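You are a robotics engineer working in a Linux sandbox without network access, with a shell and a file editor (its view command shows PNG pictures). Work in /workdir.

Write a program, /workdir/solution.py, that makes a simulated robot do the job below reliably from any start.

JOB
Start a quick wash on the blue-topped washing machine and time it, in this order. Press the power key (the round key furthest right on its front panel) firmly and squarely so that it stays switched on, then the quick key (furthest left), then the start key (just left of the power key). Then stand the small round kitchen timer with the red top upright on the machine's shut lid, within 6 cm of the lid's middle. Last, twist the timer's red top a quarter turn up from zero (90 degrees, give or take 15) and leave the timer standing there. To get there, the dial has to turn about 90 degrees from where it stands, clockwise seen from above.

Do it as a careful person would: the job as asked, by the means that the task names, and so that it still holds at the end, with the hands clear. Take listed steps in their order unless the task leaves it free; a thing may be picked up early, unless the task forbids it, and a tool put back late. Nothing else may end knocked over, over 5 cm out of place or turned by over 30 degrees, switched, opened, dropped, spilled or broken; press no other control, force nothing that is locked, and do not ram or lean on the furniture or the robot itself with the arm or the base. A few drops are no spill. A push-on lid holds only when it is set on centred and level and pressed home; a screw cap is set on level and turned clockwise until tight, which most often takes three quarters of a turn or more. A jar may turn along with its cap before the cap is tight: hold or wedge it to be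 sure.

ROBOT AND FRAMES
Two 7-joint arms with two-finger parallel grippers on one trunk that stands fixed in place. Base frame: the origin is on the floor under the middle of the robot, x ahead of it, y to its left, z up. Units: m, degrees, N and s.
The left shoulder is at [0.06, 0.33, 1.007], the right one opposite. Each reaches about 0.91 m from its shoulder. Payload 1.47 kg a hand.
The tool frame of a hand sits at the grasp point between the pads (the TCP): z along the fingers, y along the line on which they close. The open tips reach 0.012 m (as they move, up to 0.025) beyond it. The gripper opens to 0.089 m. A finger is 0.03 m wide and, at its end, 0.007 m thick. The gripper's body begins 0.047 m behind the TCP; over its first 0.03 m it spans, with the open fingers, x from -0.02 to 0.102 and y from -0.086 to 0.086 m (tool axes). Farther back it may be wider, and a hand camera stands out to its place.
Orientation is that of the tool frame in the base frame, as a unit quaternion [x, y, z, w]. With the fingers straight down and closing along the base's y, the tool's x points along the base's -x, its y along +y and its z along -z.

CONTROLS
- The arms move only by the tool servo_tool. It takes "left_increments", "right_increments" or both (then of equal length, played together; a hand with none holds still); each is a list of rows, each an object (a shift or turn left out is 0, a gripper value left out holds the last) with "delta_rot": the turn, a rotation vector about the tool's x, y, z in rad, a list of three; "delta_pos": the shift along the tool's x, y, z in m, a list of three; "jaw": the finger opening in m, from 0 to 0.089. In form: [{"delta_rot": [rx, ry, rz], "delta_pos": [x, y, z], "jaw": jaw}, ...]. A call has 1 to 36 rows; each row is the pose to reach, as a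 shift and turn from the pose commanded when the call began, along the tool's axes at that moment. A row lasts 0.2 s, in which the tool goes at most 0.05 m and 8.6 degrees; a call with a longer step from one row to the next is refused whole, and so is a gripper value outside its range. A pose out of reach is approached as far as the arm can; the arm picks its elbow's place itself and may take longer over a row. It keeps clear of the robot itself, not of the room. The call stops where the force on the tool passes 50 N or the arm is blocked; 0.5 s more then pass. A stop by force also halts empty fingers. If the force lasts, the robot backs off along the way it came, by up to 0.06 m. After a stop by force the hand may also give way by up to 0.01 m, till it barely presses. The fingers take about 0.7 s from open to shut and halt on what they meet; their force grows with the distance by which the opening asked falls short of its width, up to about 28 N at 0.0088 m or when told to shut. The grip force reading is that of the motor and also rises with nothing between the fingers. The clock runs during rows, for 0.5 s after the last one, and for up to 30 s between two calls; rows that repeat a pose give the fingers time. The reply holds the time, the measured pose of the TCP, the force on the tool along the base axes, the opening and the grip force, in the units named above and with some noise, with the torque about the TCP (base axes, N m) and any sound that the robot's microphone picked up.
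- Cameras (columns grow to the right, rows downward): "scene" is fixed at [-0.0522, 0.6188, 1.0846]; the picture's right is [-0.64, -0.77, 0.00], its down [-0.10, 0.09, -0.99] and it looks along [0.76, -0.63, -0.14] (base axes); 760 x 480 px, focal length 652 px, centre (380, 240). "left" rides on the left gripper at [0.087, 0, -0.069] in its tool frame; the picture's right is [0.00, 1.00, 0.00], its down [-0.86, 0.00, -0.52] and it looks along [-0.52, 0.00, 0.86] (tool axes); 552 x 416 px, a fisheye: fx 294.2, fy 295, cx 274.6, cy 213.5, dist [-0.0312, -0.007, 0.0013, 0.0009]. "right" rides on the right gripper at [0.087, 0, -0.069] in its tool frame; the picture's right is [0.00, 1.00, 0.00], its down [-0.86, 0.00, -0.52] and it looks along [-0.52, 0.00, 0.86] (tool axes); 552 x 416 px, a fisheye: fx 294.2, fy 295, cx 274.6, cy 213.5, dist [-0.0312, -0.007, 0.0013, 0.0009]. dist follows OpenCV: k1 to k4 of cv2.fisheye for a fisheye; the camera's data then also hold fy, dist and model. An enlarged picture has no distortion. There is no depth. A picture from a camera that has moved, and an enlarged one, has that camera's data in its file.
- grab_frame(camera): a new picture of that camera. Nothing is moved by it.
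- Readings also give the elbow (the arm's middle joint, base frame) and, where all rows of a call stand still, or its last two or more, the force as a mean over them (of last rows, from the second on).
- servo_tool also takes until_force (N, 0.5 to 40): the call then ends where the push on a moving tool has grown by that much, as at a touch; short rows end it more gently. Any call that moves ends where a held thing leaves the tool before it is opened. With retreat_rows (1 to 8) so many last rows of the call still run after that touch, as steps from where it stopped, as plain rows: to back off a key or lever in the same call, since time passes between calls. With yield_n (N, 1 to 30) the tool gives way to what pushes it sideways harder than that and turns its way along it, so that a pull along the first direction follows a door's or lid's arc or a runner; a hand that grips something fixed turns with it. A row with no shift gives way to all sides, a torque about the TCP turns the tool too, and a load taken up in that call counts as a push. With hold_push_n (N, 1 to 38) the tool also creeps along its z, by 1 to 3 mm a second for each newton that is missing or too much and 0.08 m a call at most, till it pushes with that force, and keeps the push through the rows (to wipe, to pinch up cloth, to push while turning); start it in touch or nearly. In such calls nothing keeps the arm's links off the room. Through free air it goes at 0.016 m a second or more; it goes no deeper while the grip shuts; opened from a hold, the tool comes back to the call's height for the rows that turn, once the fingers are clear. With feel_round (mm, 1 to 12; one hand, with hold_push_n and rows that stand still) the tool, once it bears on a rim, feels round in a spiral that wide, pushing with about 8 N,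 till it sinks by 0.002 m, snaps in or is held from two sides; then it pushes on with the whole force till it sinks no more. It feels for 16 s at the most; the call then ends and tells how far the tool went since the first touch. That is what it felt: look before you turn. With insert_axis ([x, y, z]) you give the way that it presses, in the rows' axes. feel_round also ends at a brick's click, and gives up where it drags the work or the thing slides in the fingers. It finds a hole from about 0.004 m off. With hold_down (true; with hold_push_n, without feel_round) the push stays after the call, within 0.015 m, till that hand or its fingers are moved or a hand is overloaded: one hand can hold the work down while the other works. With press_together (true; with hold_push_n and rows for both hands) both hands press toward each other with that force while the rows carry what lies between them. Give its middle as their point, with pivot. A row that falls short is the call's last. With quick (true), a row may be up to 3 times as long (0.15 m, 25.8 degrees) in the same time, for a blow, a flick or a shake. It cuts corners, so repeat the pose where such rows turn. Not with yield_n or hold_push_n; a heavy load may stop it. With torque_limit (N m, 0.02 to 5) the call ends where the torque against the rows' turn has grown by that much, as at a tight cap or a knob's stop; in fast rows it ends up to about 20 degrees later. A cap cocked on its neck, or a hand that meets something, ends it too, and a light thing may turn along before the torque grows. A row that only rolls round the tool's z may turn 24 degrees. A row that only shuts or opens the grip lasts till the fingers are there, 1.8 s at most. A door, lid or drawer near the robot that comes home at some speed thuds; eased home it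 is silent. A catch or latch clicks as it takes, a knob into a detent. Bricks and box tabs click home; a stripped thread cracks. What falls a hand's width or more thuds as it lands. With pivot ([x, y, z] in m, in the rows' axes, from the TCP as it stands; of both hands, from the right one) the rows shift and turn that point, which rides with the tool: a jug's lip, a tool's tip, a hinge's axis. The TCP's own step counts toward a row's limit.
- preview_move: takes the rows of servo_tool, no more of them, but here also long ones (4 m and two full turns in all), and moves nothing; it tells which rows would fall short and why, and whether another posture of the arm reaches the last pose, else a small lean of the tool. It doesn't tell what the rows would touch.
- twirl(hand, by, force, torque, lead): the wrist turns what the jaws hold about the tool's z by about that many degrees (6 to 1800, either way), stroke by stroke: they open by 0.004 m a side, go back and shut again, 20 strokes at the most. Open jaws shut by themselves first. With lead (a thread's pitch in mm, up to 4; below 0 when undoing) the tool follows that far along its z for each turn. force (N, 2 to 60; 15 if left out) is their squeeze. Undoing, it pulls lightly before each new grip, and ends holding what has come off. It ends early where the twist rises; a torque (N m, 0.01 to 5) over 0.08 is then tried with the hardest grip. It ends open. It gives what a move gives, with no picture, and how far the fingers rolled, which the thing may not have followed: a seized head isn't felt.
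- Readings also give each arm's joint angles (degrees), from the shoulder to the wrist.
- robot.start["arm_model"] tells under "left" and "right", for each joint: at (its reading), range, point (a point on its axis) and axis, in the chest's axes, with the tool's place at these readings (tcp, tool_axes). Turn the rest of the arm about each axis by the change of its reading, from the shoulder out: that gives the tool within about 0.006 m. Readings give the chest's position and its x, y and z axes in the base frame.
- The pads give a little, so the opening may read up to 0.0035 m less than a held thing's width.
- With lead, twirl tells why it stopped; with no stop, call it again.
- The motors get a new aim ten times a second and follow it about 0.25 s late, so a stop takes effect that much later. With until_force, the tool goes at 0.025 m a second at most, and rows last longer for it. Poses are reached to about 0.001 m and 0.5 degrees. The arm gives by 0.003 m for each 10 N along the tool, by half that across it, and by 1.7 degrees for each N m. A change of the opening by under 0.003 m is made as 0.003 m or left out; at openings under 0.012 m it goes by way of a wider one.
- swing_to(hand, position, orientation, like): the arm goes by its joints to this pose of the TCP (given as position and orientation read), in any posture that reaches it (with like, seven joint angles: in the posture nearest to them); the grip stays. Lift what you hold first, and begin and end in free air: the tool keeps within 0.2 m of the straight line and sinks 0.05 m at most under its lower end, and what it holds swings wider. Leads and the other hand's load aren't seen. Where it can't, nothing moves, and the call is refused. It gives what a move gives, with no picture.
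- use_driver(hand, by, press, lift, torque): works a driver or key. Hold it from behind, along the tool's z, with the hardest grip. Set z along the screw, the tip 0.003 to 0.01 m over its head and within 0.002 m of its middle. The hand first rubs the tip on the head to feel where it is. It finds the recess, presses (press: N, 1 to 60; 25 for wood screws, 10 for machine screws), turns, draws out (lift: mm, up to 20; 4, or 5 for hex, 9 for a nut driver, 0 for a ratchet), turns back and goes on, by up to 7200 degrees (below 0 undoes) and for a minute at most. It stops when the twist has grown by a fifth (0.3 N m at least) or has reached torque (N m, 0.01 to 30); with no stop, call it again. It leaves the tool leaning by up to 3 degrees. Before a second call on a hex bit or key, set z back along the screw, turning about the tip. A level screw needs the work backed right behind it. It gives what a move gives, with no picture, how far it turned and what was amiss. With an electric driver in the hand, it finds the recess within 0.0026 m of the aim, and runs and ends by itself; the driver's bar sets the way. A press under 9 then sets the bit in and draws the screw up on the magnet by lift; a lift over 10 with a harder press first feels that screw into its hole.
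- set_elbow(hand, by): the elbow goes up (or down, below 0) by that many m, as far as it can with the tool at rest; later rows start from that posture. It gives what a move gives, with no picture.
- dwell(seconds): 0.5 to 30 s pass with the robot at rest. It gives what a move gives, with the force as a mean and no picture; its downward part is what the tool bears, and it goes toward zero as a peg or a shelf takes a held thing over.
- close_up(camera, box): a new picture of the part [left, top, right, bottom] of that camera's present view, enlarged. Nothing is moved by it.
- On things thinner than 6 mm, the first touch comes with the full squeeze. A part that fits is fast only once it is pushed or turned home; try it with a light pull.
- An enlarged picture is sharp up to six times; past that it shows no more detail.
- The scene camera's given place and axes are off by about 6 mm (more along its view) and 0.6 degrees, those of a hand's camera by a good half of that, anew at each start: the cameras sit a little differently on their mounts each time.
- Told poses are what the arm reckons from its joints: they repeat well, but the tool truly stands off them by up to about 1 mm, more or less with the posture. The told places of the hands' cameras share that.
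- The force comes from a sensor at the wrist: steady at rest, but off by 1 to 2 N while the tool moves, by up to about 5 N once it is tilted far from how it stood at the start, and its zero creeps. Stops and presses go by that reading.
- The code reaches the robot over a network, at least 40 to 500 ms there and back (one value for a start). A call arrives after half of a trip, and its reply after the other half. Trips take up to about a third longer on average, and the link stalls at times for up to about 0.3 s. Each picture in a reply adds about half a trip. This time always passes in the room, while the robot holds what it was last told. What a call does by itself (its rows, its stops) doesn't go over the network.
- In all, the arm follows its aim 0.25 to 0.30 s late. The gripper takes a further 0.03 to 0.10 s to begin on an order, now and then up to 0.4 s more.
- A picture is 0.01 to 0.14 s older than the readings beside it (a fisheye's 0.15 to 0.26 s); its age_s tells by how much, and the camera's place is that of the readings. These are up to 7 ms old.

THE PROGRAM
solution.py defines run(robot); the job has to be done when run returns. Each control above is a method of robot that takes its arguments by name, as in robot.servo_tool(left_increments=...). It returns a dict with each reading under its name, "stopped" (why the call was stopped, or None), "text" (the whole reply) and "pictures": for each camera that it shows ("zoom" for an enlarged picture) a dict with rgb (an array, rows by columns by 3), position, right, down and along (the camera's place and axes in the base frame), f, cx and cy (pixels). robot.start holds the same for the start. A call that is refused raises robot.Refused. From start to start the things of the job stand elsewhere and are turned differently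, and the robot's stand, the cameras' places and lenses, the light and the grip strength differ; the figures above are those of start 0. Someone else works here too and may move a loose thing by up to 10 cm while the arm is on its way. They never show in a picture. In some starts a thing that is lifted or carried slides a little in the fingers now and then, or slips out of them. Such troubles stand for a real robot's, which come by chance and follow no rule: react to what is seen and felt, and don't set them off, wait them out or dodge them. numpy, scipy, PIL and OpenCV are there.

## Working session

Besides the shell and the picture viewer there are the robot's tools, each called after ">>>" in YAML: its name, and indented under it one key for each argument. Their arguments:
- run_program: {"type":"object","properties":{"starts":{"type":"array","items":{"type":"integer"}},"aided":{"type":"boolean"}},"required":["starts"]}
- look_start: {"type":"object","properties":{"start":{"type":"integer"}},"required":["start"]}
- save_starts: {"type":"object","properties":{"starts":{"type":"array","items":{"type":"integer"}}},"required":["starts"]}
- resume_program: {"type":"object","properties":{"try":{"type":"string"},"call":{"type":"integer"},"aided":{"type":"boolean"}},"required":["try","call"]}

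Start 0 reads:
t: 0.0
left_position: [0.3598, 0.1548, 1.1792]
left_orientation: [0.0, 1.0, 0.0, 0.0]
left_contact_force: [0.0, 0.0, 0.0]
left_ft_torque: [0.0, 0.0, 0.0]
left_width: 0.0888
left_finger_force: 0.0
left_joint angles: [62.1, -23.4, -22.4, 102.4, -8.9, 99.3, -140.1]
left_elbow: [0.044, 0.403, 1.2949]
right_position: [0.343, -0.1895, 1.1991]
right_orientation: [0.002, 1.0, -0.001, 0.0]
right_contact_force: [0.0, 0.0, 0.0]
right_ft_torque: [0.0, 0.0, 0.0]
right_width: 0.0888
right_finger_force: 0.0
right_joint angles: [70.1, -30.1, -26.9, 101.8, -13.7, 105.1, -137.1]
right_elbow: [0.046, -0.4381, 1.2841]
chest position: [-0.0001, -0.0001, 1.0069]
chest axes: [[1.0, -0.0002, 0.0], [0.0002, 1.0, 0.0], [0.0, 0.0, 1.0]]
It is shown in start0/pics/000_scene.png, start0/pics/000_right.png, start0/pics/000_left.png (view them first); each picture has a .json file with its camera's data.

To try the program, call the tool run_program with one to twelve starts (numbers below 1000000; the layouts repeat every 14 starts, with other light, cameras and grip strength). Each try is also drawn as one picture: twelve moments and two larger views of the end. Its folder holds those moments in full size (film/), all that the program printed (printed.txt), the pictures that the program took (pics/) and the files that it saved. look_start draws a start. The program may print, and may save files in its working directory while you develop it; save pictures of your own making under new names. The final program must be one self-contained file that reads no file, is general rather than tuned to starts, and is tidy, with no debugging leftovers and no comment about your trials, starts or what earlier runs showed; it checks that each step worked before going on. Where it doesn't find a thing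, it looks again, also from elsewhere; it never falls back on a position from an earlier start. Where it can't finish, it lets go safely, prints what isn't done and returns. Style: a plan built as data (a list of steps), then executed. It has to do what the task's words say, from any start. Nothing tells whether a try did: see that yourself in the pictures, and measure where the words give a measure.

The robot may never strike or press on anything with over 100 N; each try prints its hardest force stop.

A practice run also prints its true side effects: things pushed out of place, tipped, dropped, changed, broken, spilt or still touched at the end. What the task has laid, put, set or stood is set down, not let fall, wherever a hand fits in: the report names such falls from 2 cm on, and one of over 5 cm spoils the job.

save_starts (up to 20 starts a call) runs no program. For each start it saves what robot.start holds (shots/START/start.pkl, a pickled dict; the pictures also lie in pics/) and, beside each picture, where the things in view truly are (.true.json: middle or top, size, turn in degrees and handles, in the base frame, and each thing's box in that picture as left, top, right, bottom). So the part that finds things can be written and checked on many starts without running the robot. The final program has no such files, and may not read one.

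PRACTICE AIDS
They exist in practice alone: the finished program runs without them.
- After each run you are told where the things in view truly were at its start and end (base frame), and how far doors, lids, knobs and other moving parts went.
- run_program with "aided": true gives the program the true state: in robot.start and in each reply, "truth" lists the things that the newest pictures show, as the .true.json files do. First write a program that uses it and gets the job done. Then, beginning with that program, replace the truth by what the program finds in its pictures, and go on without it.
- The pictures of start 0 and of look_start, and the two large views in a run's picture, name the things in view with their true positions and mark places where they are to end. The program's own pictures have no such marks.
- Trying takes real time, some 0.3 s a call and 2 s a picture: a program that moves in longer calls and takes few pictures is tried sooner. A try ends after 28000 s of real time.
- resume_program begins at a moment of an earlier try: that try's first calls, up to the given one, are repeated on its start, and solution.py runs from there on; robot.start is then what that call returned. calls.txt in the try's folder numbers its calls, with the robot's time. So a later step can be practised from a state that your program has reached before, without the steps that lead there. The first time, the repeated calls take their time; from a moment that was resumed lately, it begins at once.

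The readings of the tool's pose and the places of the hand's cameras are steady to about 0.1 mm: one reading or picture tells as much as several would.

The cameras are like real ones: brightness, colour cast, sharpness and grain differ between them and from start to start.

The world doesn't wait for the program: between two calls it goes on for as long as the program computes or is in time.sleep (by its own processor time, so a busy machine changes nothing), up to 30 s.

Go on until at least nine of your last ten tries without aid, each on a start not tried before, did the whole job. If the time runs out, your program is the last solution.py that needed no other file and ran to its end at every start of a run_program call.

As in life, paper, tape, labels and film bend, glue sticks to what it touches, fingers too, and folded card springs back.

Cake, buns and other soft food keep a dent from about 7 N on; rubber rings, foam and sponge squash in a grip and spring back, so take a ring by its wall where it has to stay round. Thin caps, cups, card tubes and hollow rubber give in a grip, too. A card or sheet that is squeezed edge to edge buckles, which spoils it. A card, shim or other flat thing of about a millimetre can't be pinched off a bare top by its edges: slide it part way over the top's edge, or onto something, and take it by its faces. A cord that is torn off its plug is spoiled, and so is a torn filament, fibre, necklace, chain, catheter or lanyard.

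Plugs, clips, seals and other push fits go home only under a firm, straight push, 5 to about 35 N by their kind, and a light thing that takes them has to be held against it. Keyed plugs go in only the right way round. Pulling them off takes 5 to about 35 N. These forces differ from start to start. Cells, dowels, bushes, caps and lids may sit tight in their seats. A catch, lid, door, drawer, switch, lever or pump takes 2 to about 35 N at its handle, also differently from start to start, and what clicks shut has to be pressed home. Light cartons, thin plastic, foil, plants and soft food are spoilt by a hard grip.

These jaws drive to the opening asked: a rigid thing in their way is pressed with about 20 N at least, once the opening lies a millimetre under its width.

```bash
cd /workdir; ls -laR . | head -50; cat start0/pics/*.json; nproc; free -g; python3 -c "import cv2, numpy, scipy; print(cv2.__version__, numpy.__version__, scipy.__version__)"; pip list 2>/dev/null
```

```text
.:
total 16
drwxr-xr-x  4 agent agent 4096 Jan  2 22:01 .
drwxr-xr-x 22 root  root  4096 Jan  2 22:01 ..
drwxr-xr-x  2 agent agent 4096 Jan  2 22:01 pics
drwxr-xr-x  3 agent agent 4096 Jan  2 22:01 start0

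./pics:
total 8
drwxr-xr-x 2 agent agent 4096 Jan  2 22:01 .
drwxr-xr-x 4 agent agent 4096 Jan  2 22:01 ..

./start0:
total 12
drwxr-xr-x 3 agent agent 4096 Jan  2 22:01 .
drwxr-xr-x 4 agent agent 4096 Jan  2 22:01 ..
drwxr-xr-x 2 agent agent 4096 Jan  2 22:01 pics

./start0/pics:
total 1120
drwxr-xr-x 2 agent agent   4096 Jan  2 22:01 .
drwxr-xr-x 3 agent agent   4096 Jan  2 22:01 ..
-rw-r--r-- 1 agent agent    271 Jan  1  1970 000_left.json
-rw-r--r-- 1 agent agent 288993 Jan  1  1970 000_left.png
-rw-r--r-- 1 agent agent    273 Jan  1  1970 000_right.json
-rw-r--r-- 1 agent agent 324681 Jan  1  1970 000_right.png
-rw-r--r-- 1 agent agent    199 Jan  1  1970 000_scene.json
-rw-r--r-- 1 agent agent 505638 Jan  1  1970 000_scene.png
{"position": [0.2722, 0.1553, 1.2486], "right": [0.0002, 1.0, -0.0001], "down": [0.8555, -0.0002, 0.518], "along": [0.518, -0.0002, -0.8555], "f": 294.2, "cx": 274.6, "cy": 213.5, "fy": 295.0, "dist": [-0.0312, -0.007, 0.0013, 0.0009], "model": "fisheye", "age_s": 0.236}{"position": [0.2566, -0.1896, 1.2683], "right": [0.003, 1.0, -0.0013], "down": [0.8549, -0.0018, 0.5187], "along": [0.5187, -0.0028, -0.8549], "f": 294.2, "cx": 274.6, "cy": 213.5, "fy": 295.0, "dist": [-0.0312, -0.007, 0.0013, 0.0009], "model": "fisheye", "age_s": 0.199}{"position": [-0.0522, 0.6188, 1.0846], "right": [-0.6364, -0.7713, 0.0], "down": [-0.1042, 0.0859, -0.9908], "along": [0.7643, -0.6306, -0.135], "f": 652.5, "cx": 380.0, "cy": 240.0, "age_s": 0.081}2
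               total        used        free      shared  buff/cache   available
Mem:               3           0           3           0           0           3
Swap:              0           0           0
4.12.0 2.3.5 1.16.1
```

View /workdir/start0/pics/000_scene.png

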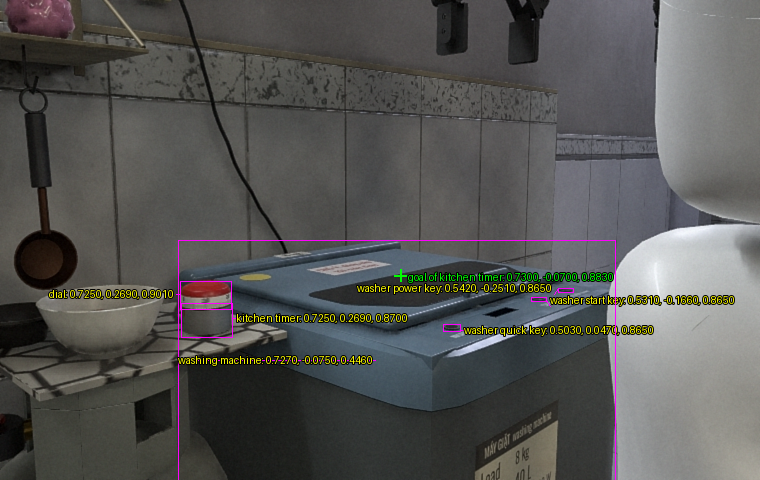

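View /workdir/start0/pics/000_right.png

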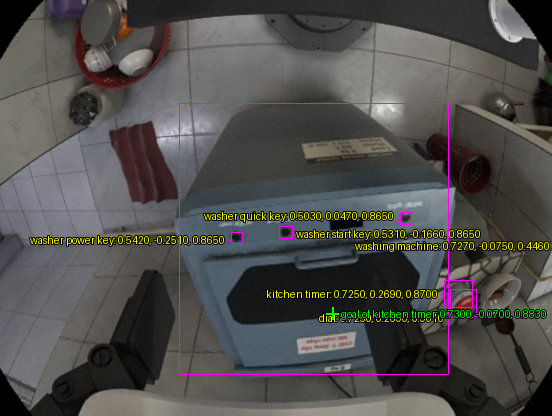

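View /workdir/start0/pics/000_left.png

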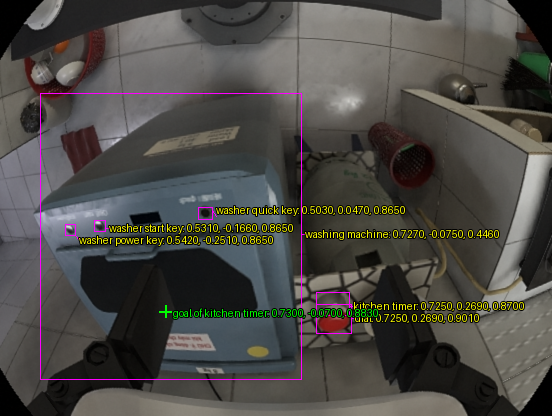

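>>> save_starts:
  starts: [0,1,2,3,4,5,6,7,8,9,10,11,12,13]

```text
shots/0: start.pkl, pics/000_scene.true.json, pics/000_right.true.json, pics/000_left.true.json
shots/1: start.pkl, pics/000_scene.true.json, pics/000_right.true.json, pics/000_left.true.json
shots/2: start.pkl, pics/000_scene.true.json, pics/000_right.true.json, pics/000_left.true.json
shots/3: start.pkl, pics/000_scene.true.json, pics/000_right.true.json, pics/000_left.true.json
shots/4: start.pkl, pics/000_scene.true.json, pics/000_right.true.json, pics/000_left.true.json
shots/5: start.pkl, pics/000_scene.true.json, pics/000_right.true.json, pics/000_left.true.json
shots/6: start.pkl, pics/000_scene.true.json, pics/000_right.true.json, pics/000_left.true.json
shots/7: start.pkl, pics/000_scene.true.json, pics/000_right.true.json, pics/000_left.true.json
shots/8: start.pkl, pics/000_scene.true.json, pics/000_right.true.json, pics/000_left.true.json
shots/9: start.pkl, pics/000_scene.true.json, pics/000_right.true.json, pics/000_left.true.json
shots/10: start.pkl, pics/000_scene.true.json, pics/000_right.true.json, pics/000_left.true.json
shots/11: start.pkl, pics/000_scene.true.json, pics/000_right.true.json, pics/000_left.true.json
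shots/12: start.pkl, pics/000_scene.true.json, pics/000_right.true.json, pics/000_left.true.json
shots/13: start.pkl, pics/000_scene.true.json, pics/000_right.true.json, pics/000_left.true.json
```

```bash
cd /workdir; ls -R shots/0; cat shots/0/pics/*.true.json; python3 -c "
import pickle
d=pickle.load(open('shots/0/start.pkl','rb'))
for k,v in d.items():
    if k=='pictures':
        for c,p in v.items(): print(c,{a:(b if a!='rgb' else b.shape) for a,b in p.items()})
    else: print(k,repr(v))
"
```

```text
shots/0:
pics
start.pkl

shots/0/pics:
000_left.json
000_left.png
000_left.true.json
000_right.json
000_right.png
000_right.true.json
000_scene.json
000_scene.png
000_scene.true.json
{"time_s": 0.0, "things": [{"name": "washer power key", "centre": [0.542, -0.251, 0.865], "handles": [[0.542, -0.251, 0.867]], "moves": "slides", "axis": [0.0, 0.0, -1.0], "now": -0.0, "shut_open": [0.0, 0.002], "box": [65, 224, 75, 235]}, {"name": "washer quick key", "centre": [0.503, 0.047, 0.865], "handles": [[0.503, 0.047, 0.867]], "moves": "slides", "axis": [0.0, 0.0, -1.0], "now": -0.0, "shut_open": [0.0, 0.002], "box": [198, 207, 212, 219]}, {"name": "washer start key", "centre": [0.531, -0.166, 0.865], "handles": [[0.531, -0.166, 0.867]], "moves": "slides", "axis": [0.0, 0.0, -1.0], "now": -0.0, "shut_open": [0.0, 0.002], "box": [94, 220, 105, 231]}, {"name": "kitchen timer", "centre": [0.725, 0.269, 0.87], "size": [0.062, 0.062, 0.034], "yaw": -175.0, "tilt": 0, "foot_top_z": [0.853, 0.887], "box": [316, 292, 349, 315]}, {"name": "washing machine", "centre": [0.727, -0.075, 0.446], "size": [0.536, 0.544, 0.892], "yaw": -83.0, "tilt": 0, "foot_top_z": [0.0, 0.892], "box": [40, 93, 301, 379]}, {"name": "dial", "centre": [0.725, 0.269, 0.901], "moves": "turns", "axis": [0.0, 0.0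, -1.0], "pivot": [0.725, 0.269, 0.892], "now": 0.0, "shut_open": [0.0, 355.0], "box": [316, 304, 351, 333]}]}{"time_s": 0.0, "things": [{"name": "washer power key", "centre": [0.542, -0.251, 0.865], "handles": [[0.542, -0.251, 0.867]], "moves": "slides", "axis": [0.0, 0.0, -1.0], "now": -0.0, "shut_open": [0.0, 0.002], "box": [231, 232, 242, 243]}, {"name": "washer quick key", "centre": [0.503, 0.047, 0.865], "handles": [[0.503, 0.047, 0.867]], "moves": "slides", "axis": [0.0, 0.0, -1.0], "now": -0.0, "shut_open": [0.0, 0.002], "box": [400, 212, 411, 224]}, {"name": "washer start key", "centre": [0.531, -0.166, 0.865], "handles": [[0.531, -0.166, 0.867]], "moves": "slides", "axis": [0.0, 0.0, -1.0], "now": -0.0, "shut_open": [0.0, 0.002], "box": [279, 226, 292, 238]}, {"name": "kitchen timer", "centre": [0.725, 0.269, 0.87], "size": [0.062, 0.062, 0.034], "yaw": -175.0, "tilt": 0, "foot_top_z": [0.853, 0.887], "box": [444, 280, 472, 307]}, {"name": "washing machine", "centre": [0.727, -0.075, 0.446], "size": [0.536, 0.544, 0.892], "yaw": -83.0, "tilt": 0, "foot_top_z": [0.0, 0.892], "box": [179, 103, 448, 374]}, {"name": "dial", "centre": [0.725, 0.269, 0.901], "moves": "turns", "axis": [0.0, 0.0, -1.0], "pivot": [0.725, 0.269, 0.892], "now": 0.0, "shut_open": [0.0, 355.0], "box": [450, 289, 476, 316]}]}{"time_s": 0.0, "things": [{"name": "washer power key", "centre": [0.542, -0.251, 0.865], "handles": [[0.542, -0.251, 0.867]], "moves": "slides", "axis": [0.0, 0.0, -1.0], "now": -0.0, "shut_open": [0.0, 0.002], "box": [558, 288, 573, 292]}, {"name": "washer quick key", "centre": [0.503, 0.047, 0.865], "handles": [[0.503, 0.047, 0.867]], "moves": "slides", "axis": [0.0, 0.0, -1.0], "now": -0.0, "shut_open": [0.0, 0.002], "box": [443, 324, 460, 331]}, {"name": "washer start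 key", "centre": [0.531, -0.166, 0.865], "handles": [[0.531, -0.166, 0.867]], "moves": "slides", "axis": [0.0, 0.0, -1.0], "now": -0.0, "shut_open": [0.0, 0.002], "box": [531, 297, 546, 301]}, {"name": "kitchen timer", "centre": [0.725, 0.269, 0.87], "size": [0.062, 0.062, 0.034], "yaw": -175.0, "tilt": 0, "foot_top_z": [0.853, 0.887], "box": [181, 303, 232, 337]}, {"name": "washing machine", "centre": [0.727, -0.075, 0.446], "size": [0.536, 0.544, 0.892], "yaw": -83.0, "tilt": 0, "foot_top_z": [0.0, 0.892], "box": [178, 240, 615, 480]}, {"name": "dial", "centre": [0.725, 0.269, 0.901], "moves": "turns", "axis": [0.0, 0.0, -1.0], "pivot": [0.725, 0.269, 0.892], "now": 0.0, "shut_open": [0.0, 355.0], "box": [180, 281, 231, 309]}]}stopped None
text 't: 0.0\nleft_position: [0.3598, 0.1548, 1.1792]\nleft_orientation: [0.0, 1.0, 0.0, 0.0]\nleft_contact_force: [0.0, 0.0, 0.0]\nleft_ft_torque: [0.0, 0.0, 0.0]\nleft_width: 0.0888\nleft_finger_force: 0.0\nleft_joint angles: [62.1, -23.4, -22.4, 102.4, -8.9, 99.3, -140.1]\nleft_elbow: [0.044, 0.403, 1.2949]\nright_position: [0.343, -0.1895, 1.1991]\nright_orientation: [0.002, 1.0, -0.001, 0.0]\nright_contact_force: [0.0, 0.0, 0.0]\nright_ft_torque: [0.0, 0.0, 0.0]\nright_width: 0.0888\nright_finger_force: 0.0\nright_joint angles: [70.1, -30.1, -26.9, 101.8, -13.7, 105.1, -137.1]\nright_elbow: [0.046, -0.4381, 1.2841]\nchest position: [-0.0001, -0.0001, 1.0069]\nchest axes: [[1.0, -0.0002, 0.0], [0.0002, 1.0, 0.0], [0.0, 0.0, 1.0]]'
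t 0.0
left_position [0.3598, 0.1548, 1.1792]
left_orientation [0.0, 1.0, 0.0, 0.0]
left_contact_force [0.0, 0.0, 0.0]
left_ft_torque [0.0, 0.0, 0.0]
left_width 0.0888
left_finger_force 0.0
left_joint angles [62.1, -23.4, -22.4, 102.4, -8.9, 99.3, -140.1]
left_elbow [0.044, 0.403, 1.2949]
right_position [0.343, -0.1895, 1.1991]
right_orientation [0.002, 1.0, -0.001, 0.0]
right_contact_force [0.0, 0.0, 0.0]
right_ft_torque [0.0, 0.0, 0.0]
right_width 0.0888
right_finger_force 0.0
right_joint angles [70.1, -30.1, -26.9, 101.8, -13.7, 105.1, -137.1]
right_elbow [0.046, -0.4381, 1.2841]
chest position [-0.0001, -0.0001, 1.0069]
chest axes [[1.0, -0.0002, 0.0], [0.0002, 1.0, 0.0], [0.0, 0.0, 1.0]]
scene {'position': array([-0.0522,  0.6188,  1.0846]), 'right': array([-0.6364, -0.7713,  0.    ]), 'down': array([-0.1042,  0.0859, -0.9908]), 'along': array([ 0.7643, -0.6306, -0.135 ]), 'f': 652.5, 'cx': 380.0, 'cy': 240.0, 'age_s': 0.081, 'rgb': (480, 760, 3)}
right {'position': array([ 0.2566, -0.1896,  1.2683]), 'right': array([ 0.003 ,  1.    , -0.0013]), 'down': array([ 0.8549, -0.0018,  0.5187]), 'along': array([ 0.5187, -0.0028, -0.8549]), 'f': 294.2, 'cx': 274.6, 'cy': 213.5, 'fy': 295.0, 'dist': array([-0.0312, -0.007 ,  0.0013,  0.0009]), 'model': 'fisheye', 'age_s': 0.199, 'rgb': (416, 552, 3)}
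left {'position': array([0.2722, 0.1553, 1.2486]), 'right': array([ 2.e-04,  1.e+00, -1.e-04]), 'down': array([ 8.555e-01, -2.000e-04,  5.180e-01]), 'along': array([ 5.180e-01, -2.000e-04, -8.555e-01]), 'f': 294.2, 'cx': 274.6, 'cy': 213.5, 'fy': 295.0, 'dist': array([-0.0312, -0.007 ,  0.0013,  0.0009]), 'model': 'fisheye', 'age_s': 0.236, 'rgb': (416, 552, 3)}
arm_model {'left': {'at': [62.06, -23.44, -22.45, 102.42, -8.85, 99.33, -140.12], 'range': [[-175.0, 175.0], [-116.0, 118.0], [-175.0, 175.0], [-3.0, 181.0], [-175.0, 175.0], [-95.0, 178.0], [-175.0, 175.0]], 'point': [[0.06, 0.33, 0.0], [0.06, 0.33, 0.0], [0.0054, 0.433, 0.2688], [0.044, 0.403, 0.2881], [0.3015, 0.2035, 0.4191], [0.3015, 0.2035, 0.4191], [0.3599, 0.1548, 0.3221]], 'axis': [[0.0, 0.0, -1.0], [0.8834, 0.4685, 0.0], [0.1864, -0.3514, -0.9175], [0.6524, 0.7425, -0.1519], [-0.7575, 0.6324, -0.1618], [0.6409, 0.7676, 0.0], [0.0003, -0.0002, 1.0]], 'slides': [False, False, False, False, False, False, False], 'tcp': [0.3598, 0.1549, 0.1723], 'tool_axes': [[-1.0, -0.0003, 0.0003], [-0.0003, 1.0, 0.0002], [-0.0003, 0.0002, -1.0]]}, 'right': {'at': [70.07, -30.14, -26.94, 101.84, -13.71, 105.12, -137.15], 'range': [[-175.0, 175.0], [-116.0, 118.0], [-175.0, 175.0], [-3.0, 181.0], [-175.0, 175.0], [-95.0, 178.0], [-175.0, 175.0]], 'point': [[0.06, -0.33, 0.0], [0.06, -0.33, 0.0], [0.0098, -0.4683, 0.2534], [0.046, -0.4383, 0.2769], [0.2869, -0.2407, 0.4389], [0.2869, -0.2407, 0.4389], [0.3428, -0.1893, 0.3418]], 'axis': [[0.0, 0.0, 1.0], [-0.9401, 0.3409, 0.0], [-0.1712, -0.472, 0.8648], [-0.7045, 0.6723, 0.2275], [0.7093, 0.655, 0.2606], [-0.6782, 0.7349, -0.0014], [0.0008, -0.0011, -1.0]], 'slides': [False, False, False, False, False, False, False], 'tcp': [0.3429, -0.1895, 0.1921], 'tool_axes': [[-1.0, 0.0026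, -0.0008], [0.0026, 1.0, -0.0011], [0.0008, -0.0011, -1.0]]}}
```

```bash
cd /workdir; mkdir -p dev; cat > dev/summ.py <<'E'
import pickle, json, sys, glob, numpy as np
from PIL import Image
def truth(s):
    T={}
    for c in ['scene','left','right']:
        for t in json.load(open(f'shots/{s}/pics/000_{c}.true.json'))['things']:
            T.setdefault(t['name'],dict(t,cams=[]))['cams'].append(c)
    return T
if __name__=='__main__':
  S=[int(a) for a in sys.argv[1:]]
  for s in S:
    d=pickle.load(open(f'shots/{s}/start.pkl','rb'))
    T=truth(s)
    print(s,d['left_position'],d['right_position'],d['chest position'],d['pictures']['scene']['position'],d['pictures']['scene']['along'],d['pictures']['scene']['f'],d['pictures']['left']['f'])
    for n,t in T.items(): print('    ',n,t['centre'],t.get('size',''),t.get('yaw',''),t.get('now',''),t.get('foot_top_z',''),t['cams'])
  for k in range(0,len(S),4):
    im=Image.new('RGB',(760+552*2,480*4))
    for i,s in enumerate(S[k:k+4]):
        d=pickle.load(open(f'shots/{s}/start.pkl','rb'))
        x=0
        for c in ['scene','right','left']:
            a=d['pictures'][c]['rgb']; im.paste(Image.fromarray(a),(x,480*i)); x+=a.shape[1]
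    im.save(f'dev/m{k//4}.png')
E
python3 dev/summ.py 0 1 2 3 4 5 6 7 8 9 10 11 12 13
```

```text
0 [0.3598, 0.1548, 1.1792] [0.343, -0.1895, 1.1991] [-0.0001, -0.0001, 1.0069] [-0.0522  0.6188  1.0846] [ 0.7643 -0.6306 -0.135 ] 652.5 294.2
     washer power key [0.542, -0.251, 0.865]   -0.0  ['scene', 'left', 'right']
     washer quick key [0.503, 0.047, 0.865]   -0.0  ['scene', 'left', 'right']
     washer start key [0.531, -0.166, 0.865]   -0.0  ['scene', 'left', 'right']
     kitchen timer [0.725, 0.269, 0.87] [0.062, 0.062, 0.034] -175.0  [0.853, 0.887] ['scene', 'left', 'right']
     washing machine [0.727, -0.075, 0.446] [0.536, 0.544, 0.892] -83.0  [0.0, 0.892] ['scene', 'left', 'right']
     dial [0.725, 0.269, 0.901]   0.0  ['scene', 'left', 'right']
1 [0.3158, -0.0509, 1.1987] [0.0684, -0.7308, 1.1534] [0.0002, 0.0, 1.0069] [-0.0399 -0.0611  1.5078] [ 0.5203 -0.5123 -0.6832] 311.1 294.2
     washer power key [0.242, -0.525, 0.865]   -0.0  ['scene', 'left', 'right']
     washer quick key [0.425, -0.287, 0.865]   -0.0  ['scene', 'left', 'right']
     washer start key [0.294, -0.458, 0.865]   -0.0  ['scene', 'left', 'right']
     kitchen timer [0.824, -0.365, 0.87] [0.062, 0.062, 0.034] -97.0  [0.853, 0.887] ['scene', 'left', 'right']
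     washing machine [0.497, -0.532, 0.446] [0.536, 0.544, 0.892] -128.0  [0.0, 0.892] ['scene', 'left', 'right']
     dial [0.824, -0.365, 0.901]   0.0  ['scene', 'left', 'right']
2 [0.3154, -0.0569, 1.1748] [0.3516, -0.4352, 1.1287] [0.0, -0.0, 1.007] [-0.3857 -0.4964  1.1391] [ 0.9696  0.1015 -0.2227] 659.4 294.2
     washer power key [0.277, -0.561, 0.865]   -0.0  ['scene', 'left', 'right']
     washer quick key [0.46, -0.323, 0.865]   -0.0  ['scene', 'left', 'right']
     washer start key [0.329, -0.493, 0.865]   -0.0  ['scene', 'left', 'right']
     kitchen timer [0.855, -0.397, 0.87] [0.062, 0.062, 0.034] 136.0  [0.853, 0.887] ['scene', 'left', 'right']
     washing machine [0.532, -0.567, 0.446] [0.536, 0.544, 0.892] -128.0  [0.0, 0.892] ['scene', 'left', 'right']
     dial [0.855, -0.397, 0.901]   0.0  ['scene', 'left', 'right']
     washer lid [0.55, -0.581, 0.873]   -0.0  ['scene', 'left', 'right']
3 [0.3785, 0.1005, 1.153] [0.3377, -0.6185, 1.1732] [-0.0, -0.0, 1.007] [-0.3473  1.2617  1.3668] [ 0.6066 -0.751  -0.2607] 659.4 294.2
     washer power key [0.592, -0.251, 0.865]   -0.0  ['scene', 'left', 'right']
     washer quick key [0.553, 0.047, 0.865]   -0.0  ['scene', 'left', 'right']
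     washer start key [0.581, -0.166, 0.865]   -0.0  ['scene', 'left', 'right']
     kitchen timer [0.842, 0.244, 0.87] [0.062, 0.062, 0.034] 56.0  [0.853, 0.887] ['scene', 'left', 'right']
     washing machine [0.777, -0.075, 0.446] [0.536, 0.544, 0.892] -83.0  [0.0, 0.892] ['scene', 'left', 'right']
     dial [0.842, 0.244, 0.901]   0.0  ['scene', 'left', 'right']
4 [0.3911, -0.0097, 1.1382] [0.4027, -0.5237, 1.1722] [0.0002, 0.0, 1.007] [0.3872 0.688  1.5539] [ 0.1098 -0.8577 -0.5022] 659.4 294.2
     washer power key [0.277, -0.561, 0.865]   -0.0  ['scene', 'left', 'right']
     washer quick key [0.46, -0.323, 0.865]   -0.0  ['scene', 'left', 'right']
     washer start key [0.329, -0.493, 0.865]   -0.0  ['scene', 'left', 'right']
     kitchen timer [0.784, -0.324, 0.87] [0.062, 0.062, 0.034] 144.0  [0.853, 0.887] ['scene', 'left', 'right']
     washing machine [0.532, -0.567, 0.446] [0.536, 0.544, 0.892] -128.0  [0.0, 0.892] ['scene', 'left', 'right']
     dial [0.784, -0.324, 0.901]   0.0  ['scene', 'left', 'right']
     washer lid [0.55, -0.581, 0.873]   -0.0  ['scene', 'left', 'right']
5 [0.3617, 0.1502, 1.1652] [0.3497, -0.1759, 1.2201] [-0.0002, 0.0, 1.007] [ 1.1000e-03 -8.0810e-01  1.6172e+00] [ 0.5132  0.6698 -0.5367] 659.4 294.2
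     washer power key [0.542, -0.251, 0.865]   -0.0  ['scene', 'left', 'right']
     washer quick key [0.503, 0.047, 0.865]   -0.0  ['scene', 'left', 'right']
     washer start key [0.531, -0.166, 0.865]   -0.0  ['scene', 'left', 'right']
     kitchen timer [0.711, 0.256, 0.87] [0.062, 0.062, 0.034] 138.0  [0.853, 0.887] ['scene', 'left', 'right']
     washing machine [0.727, -0.075, 0.446] [0.536, 0.544, 0.892] -83.0  [0.0, 0.892] ['scene', 'left', 'right']
     dial [0.711, 0.256, 0.901]   0.0  ['scene', 'left', 'right']
6 [0.3779, 0.1033, 1.1355] [0.3529, -0.1702, 1.2035] [-0.0001, -0.0001, 1.007] [-0.0511 -0.8447  1.5212] [ 0.5427  0.7022 -0.4609] 659.4 294.2
     washer power key [0.542, -0.251, 0.865]   -0.0  ['scene', 'left', 'right']
     washer quick key [0.503, 0.047, 0.865]   -0.0  ['scene', 'left', 'right']
     washer start key [0.531, -0.166, 0.865]   -0.0  ['scene', 'left', 'right']
     kitchen timer [0.738, 0.272, 0.87] [0.062, 0.062, 0.034] 92.0  [0.853, 0.887] ['scene', 'left', 'right']
     washing machine [0.727, -0.075, 0.446] [0.536, 0.544, 0.892] -83.0  [0.0, 0.892] ['scene', 'left', 'right']
     dial [0.738, 0.272, 0.901]   0.0  ['scene', 'left', 'right']
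7 [0.3738, 0.1174, 1.1938] [0.3538, -0.1677, 1.2152] [0.0, -0.0, 1.0071] [ 0.0699 -0.689   1.0968] [ 0.453   0.8817 -0.1319] 567.5 294.2
     washer power key [0.492, -0.251, 0.865]   -0.0  ['scene', 'left', 'right']
     washer quick key [0.453, 0.047, 0.865]   -0.0  ['scene', 'left', 'right']
     washer start key [0.481, -0.166, 0.865]   -0.0  ['scene', 'left', 'right']
     kitchen timer [0.715, 0.277, 0.87] [0.062, 0.062, 0.034] 79.0  [0.853, 0.887] ['scene', 'left', 'right']
     washing machine [0.677, -0.075, 0.446] [0.536, 0.544, 0.892] -83.0  [0.0, 0.892] ['scene', 'left', 'right']
     dial [0.715, 0.277, 0.901]   0.0  ['scene', 'left', 'right']
8 [0.3917, -0.0134, 1.1707] [0.0688, -0.7306, 1.1835] [-0.0, -0.0001, 1.007] [0.3821 0.4664 1.2614] [ 0.1146 -0.9296 -0.3503] 659.4 294.2
     washer power key [0.242, -0.525, 0.865]   -0.0  ['scene', 'left', 'right']
     washer quick key [0.425, -0.287, 0.865]   -0.0  ['scene', 'left', 'right']
     washer start key [0.294, -0.458, 0.865]   -0.0  ['scene', 'left', 'right']
     kitchen timer [0.786, -0.328, 0.87] [0.062, 0.062, 0.034] -36.0  [0.853, 0.887] ['scene', 'left', 'right']
     washing machine [0.497, -0.532, 0.446] [0.536, 0.544, 0.892] -128.0  [0.0, 0.892] ['scene', 'left', 'right']
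     dial [0.786, -0.328, 0.901]   0.0  ['scene', 'left', 'right']
9 [0.3585, 0.158, 1.1718] [0.3458, -0.1836, 1.1738] [-0.0001, -0.0, 1.0069] [ 0.0653 -0.6478  1.1495] [ 0.5259  0.8168 -0.2373] 659.4 294.2
     washer power key [0.542, -0.251, 0.865]   -0.0  ['scene', 'left', 'right']
     washer quick key [0.503, 0.047, 0.865]   -0.0  ['scene', 'left', 'right']
     washer start key [0.531, -0.166, 0.865]   -0.0  ['scene', 'left', 'right']
     kitchen timer [0.773, 0.265, 0.87] [0.062, 0.062, 0.034] -158.0  [0.853, 0.887] ['scene', 'left', 'right']
     washing machine [0.727, -0.075, 0.446] [0.536, 0.544, 0.892] -83.0  [0.0, 0.892] ['scene', 'left', 'right']
     dial [0.773, 0.265, 0.901]   0.0  ['scene', 'left', 'right']
10 [0.3565, 0.1623, 1.1851] [0.3613, -0.1506, 1.1347] [-0.0, 0.0001, 1.007] [ 0.1447 -0.6874  1.1767] [ 0.4127  0.8668 -0.2798] 659.4 294.2
     washer power key [0.542, -0.251, 0.865]   -0.0  ['scene', 'left', 'right']
     washer quick key [0.503, 0.047, 0.865]   -0.0  ['scene', 'left', 'right']
     washer start key [0.531, -0.166, 0.865]   -0.0  ['scene', 'left', 'right']
     kitchen timer [0.773, 0.252, 0.87] [0.062, 0.062, 0.034] -156.0  [0.853, 0.887] ['scene', 'left', 'right']
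     washing machine [0.727, -0.075, 0.446] [0.536, 0.544, 0.892] -83.0  [0.0, 0.892] ['scene', 'left', 'right']
     dial [0.773, 0.252, 0.901]   0.0  ['scene', 'left', 'right']
11 [0.3595, 0.1554, 1.2158] [0.3348, -0.2035, 1.216] [-0.0001, -0.0, 1.007] [-0.0576 -0.6023  1.0873] [ 0.73    0.6734 -0.1165] 542.0 294.2
     washer power key [0.492, -0.251, 0.865]   -0.0  ['scene', 'left', 'right']
     washer quick key [0.453, 0.047, 0.865]   -0.0  ['scene', 'left', 'right']
     washer start key [0.481, -0.166, 0.865]   -0.0  ['scene', 'left', 'right']
     kitchen timer [0.634, 0.258, 0.87] [0.062, 0.062, 0.034] 70.0  [0.853, 0.887] ['scene', 'left', 'right']
     washing machine [0.677, -0.075, 0.446] [0.536, 0.544, 0.892] -83.0  [0.0, 0.892] ['scene', 'left', 'right']
     dial [0.634, 0.258, 0.901]   0.0  ['scene', 'left', 'right']
12 [0.3741, 0.1131, 1.1706] [0.3502, -0.1751, 1.1285] [-0.0002, 0.0, 1.007] [ 0.115  -0.7587  1.1323] [ 0.3913  0.8941 -0.2179] 659.4 294.2
     washer power key [0.492, -0.301, 0.865]   -0.0  ['scene', 'left', 'right']
     washer quick key [0.453, -0.003, 0.865]   -0.0  ['scene', 'left', 'right']
     washer start key [0.481, -0.216, 0.865]   -0.0  ['scene', 'left', 'right']
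     kitchen timer [0.752, 0.193, 0.87] [0.062, 0.062, 0.034] -160.0  [0.853, 0.887] ['scene', 'left', 'right']
     washing machine [0.677, -0.125, 0.446] [0.536, 0.544, 0.892] -83.0  [0.0, 0.892] ['scene', 'left', 'right']
     dial [0.752, 0.193, 0.901]   0.0  ['scene', 'left', 'right']
     washer lid [0.7, -0.122, 0.873]   -0.0  ['scene', 'left', 'right']
13 [0.3728, 0.1196, 1.1545] [0.3129, -0.2354, 1.16] [-0.0001, 0.0, 1.0071] [-0.0409 -0.6475  1.1676] [ 0.6521  0.7076 -0.272 ] 659.4 294.2
     washer power key [0.492, -0.301, 0.865]   -0.0  ['scene', 'left', 'right']
     washer quick key [0.453, -0.003, 0.865]   -0.0  ['scene', 'left', 'right']
     washer start key [0.481, -0.216, 0.865]   -0.0  ['scene', 'left', 'right']
     kitchen timer [0.742, 0.199, 0.87] [0.062, 0.062, 0.034] -171.0  [0.853, 0.887] ['scene', 'left', 'right']
     washing machine [0.677, -0.125, 0.446] [0.536, 0.544, 0.892] -83.0  [0.0, 0.892] ['scene', 'left', 'right']
     dial [0.742, 0.199, 0.901]   0.0  ['scene', 'left', 'right']
     fried fish piece [0.645, 0.348, 0.884] [0.075, 0.04, 0.02] -90.0  [0.865, 0.903] ['scene', 'left', 'right']
```

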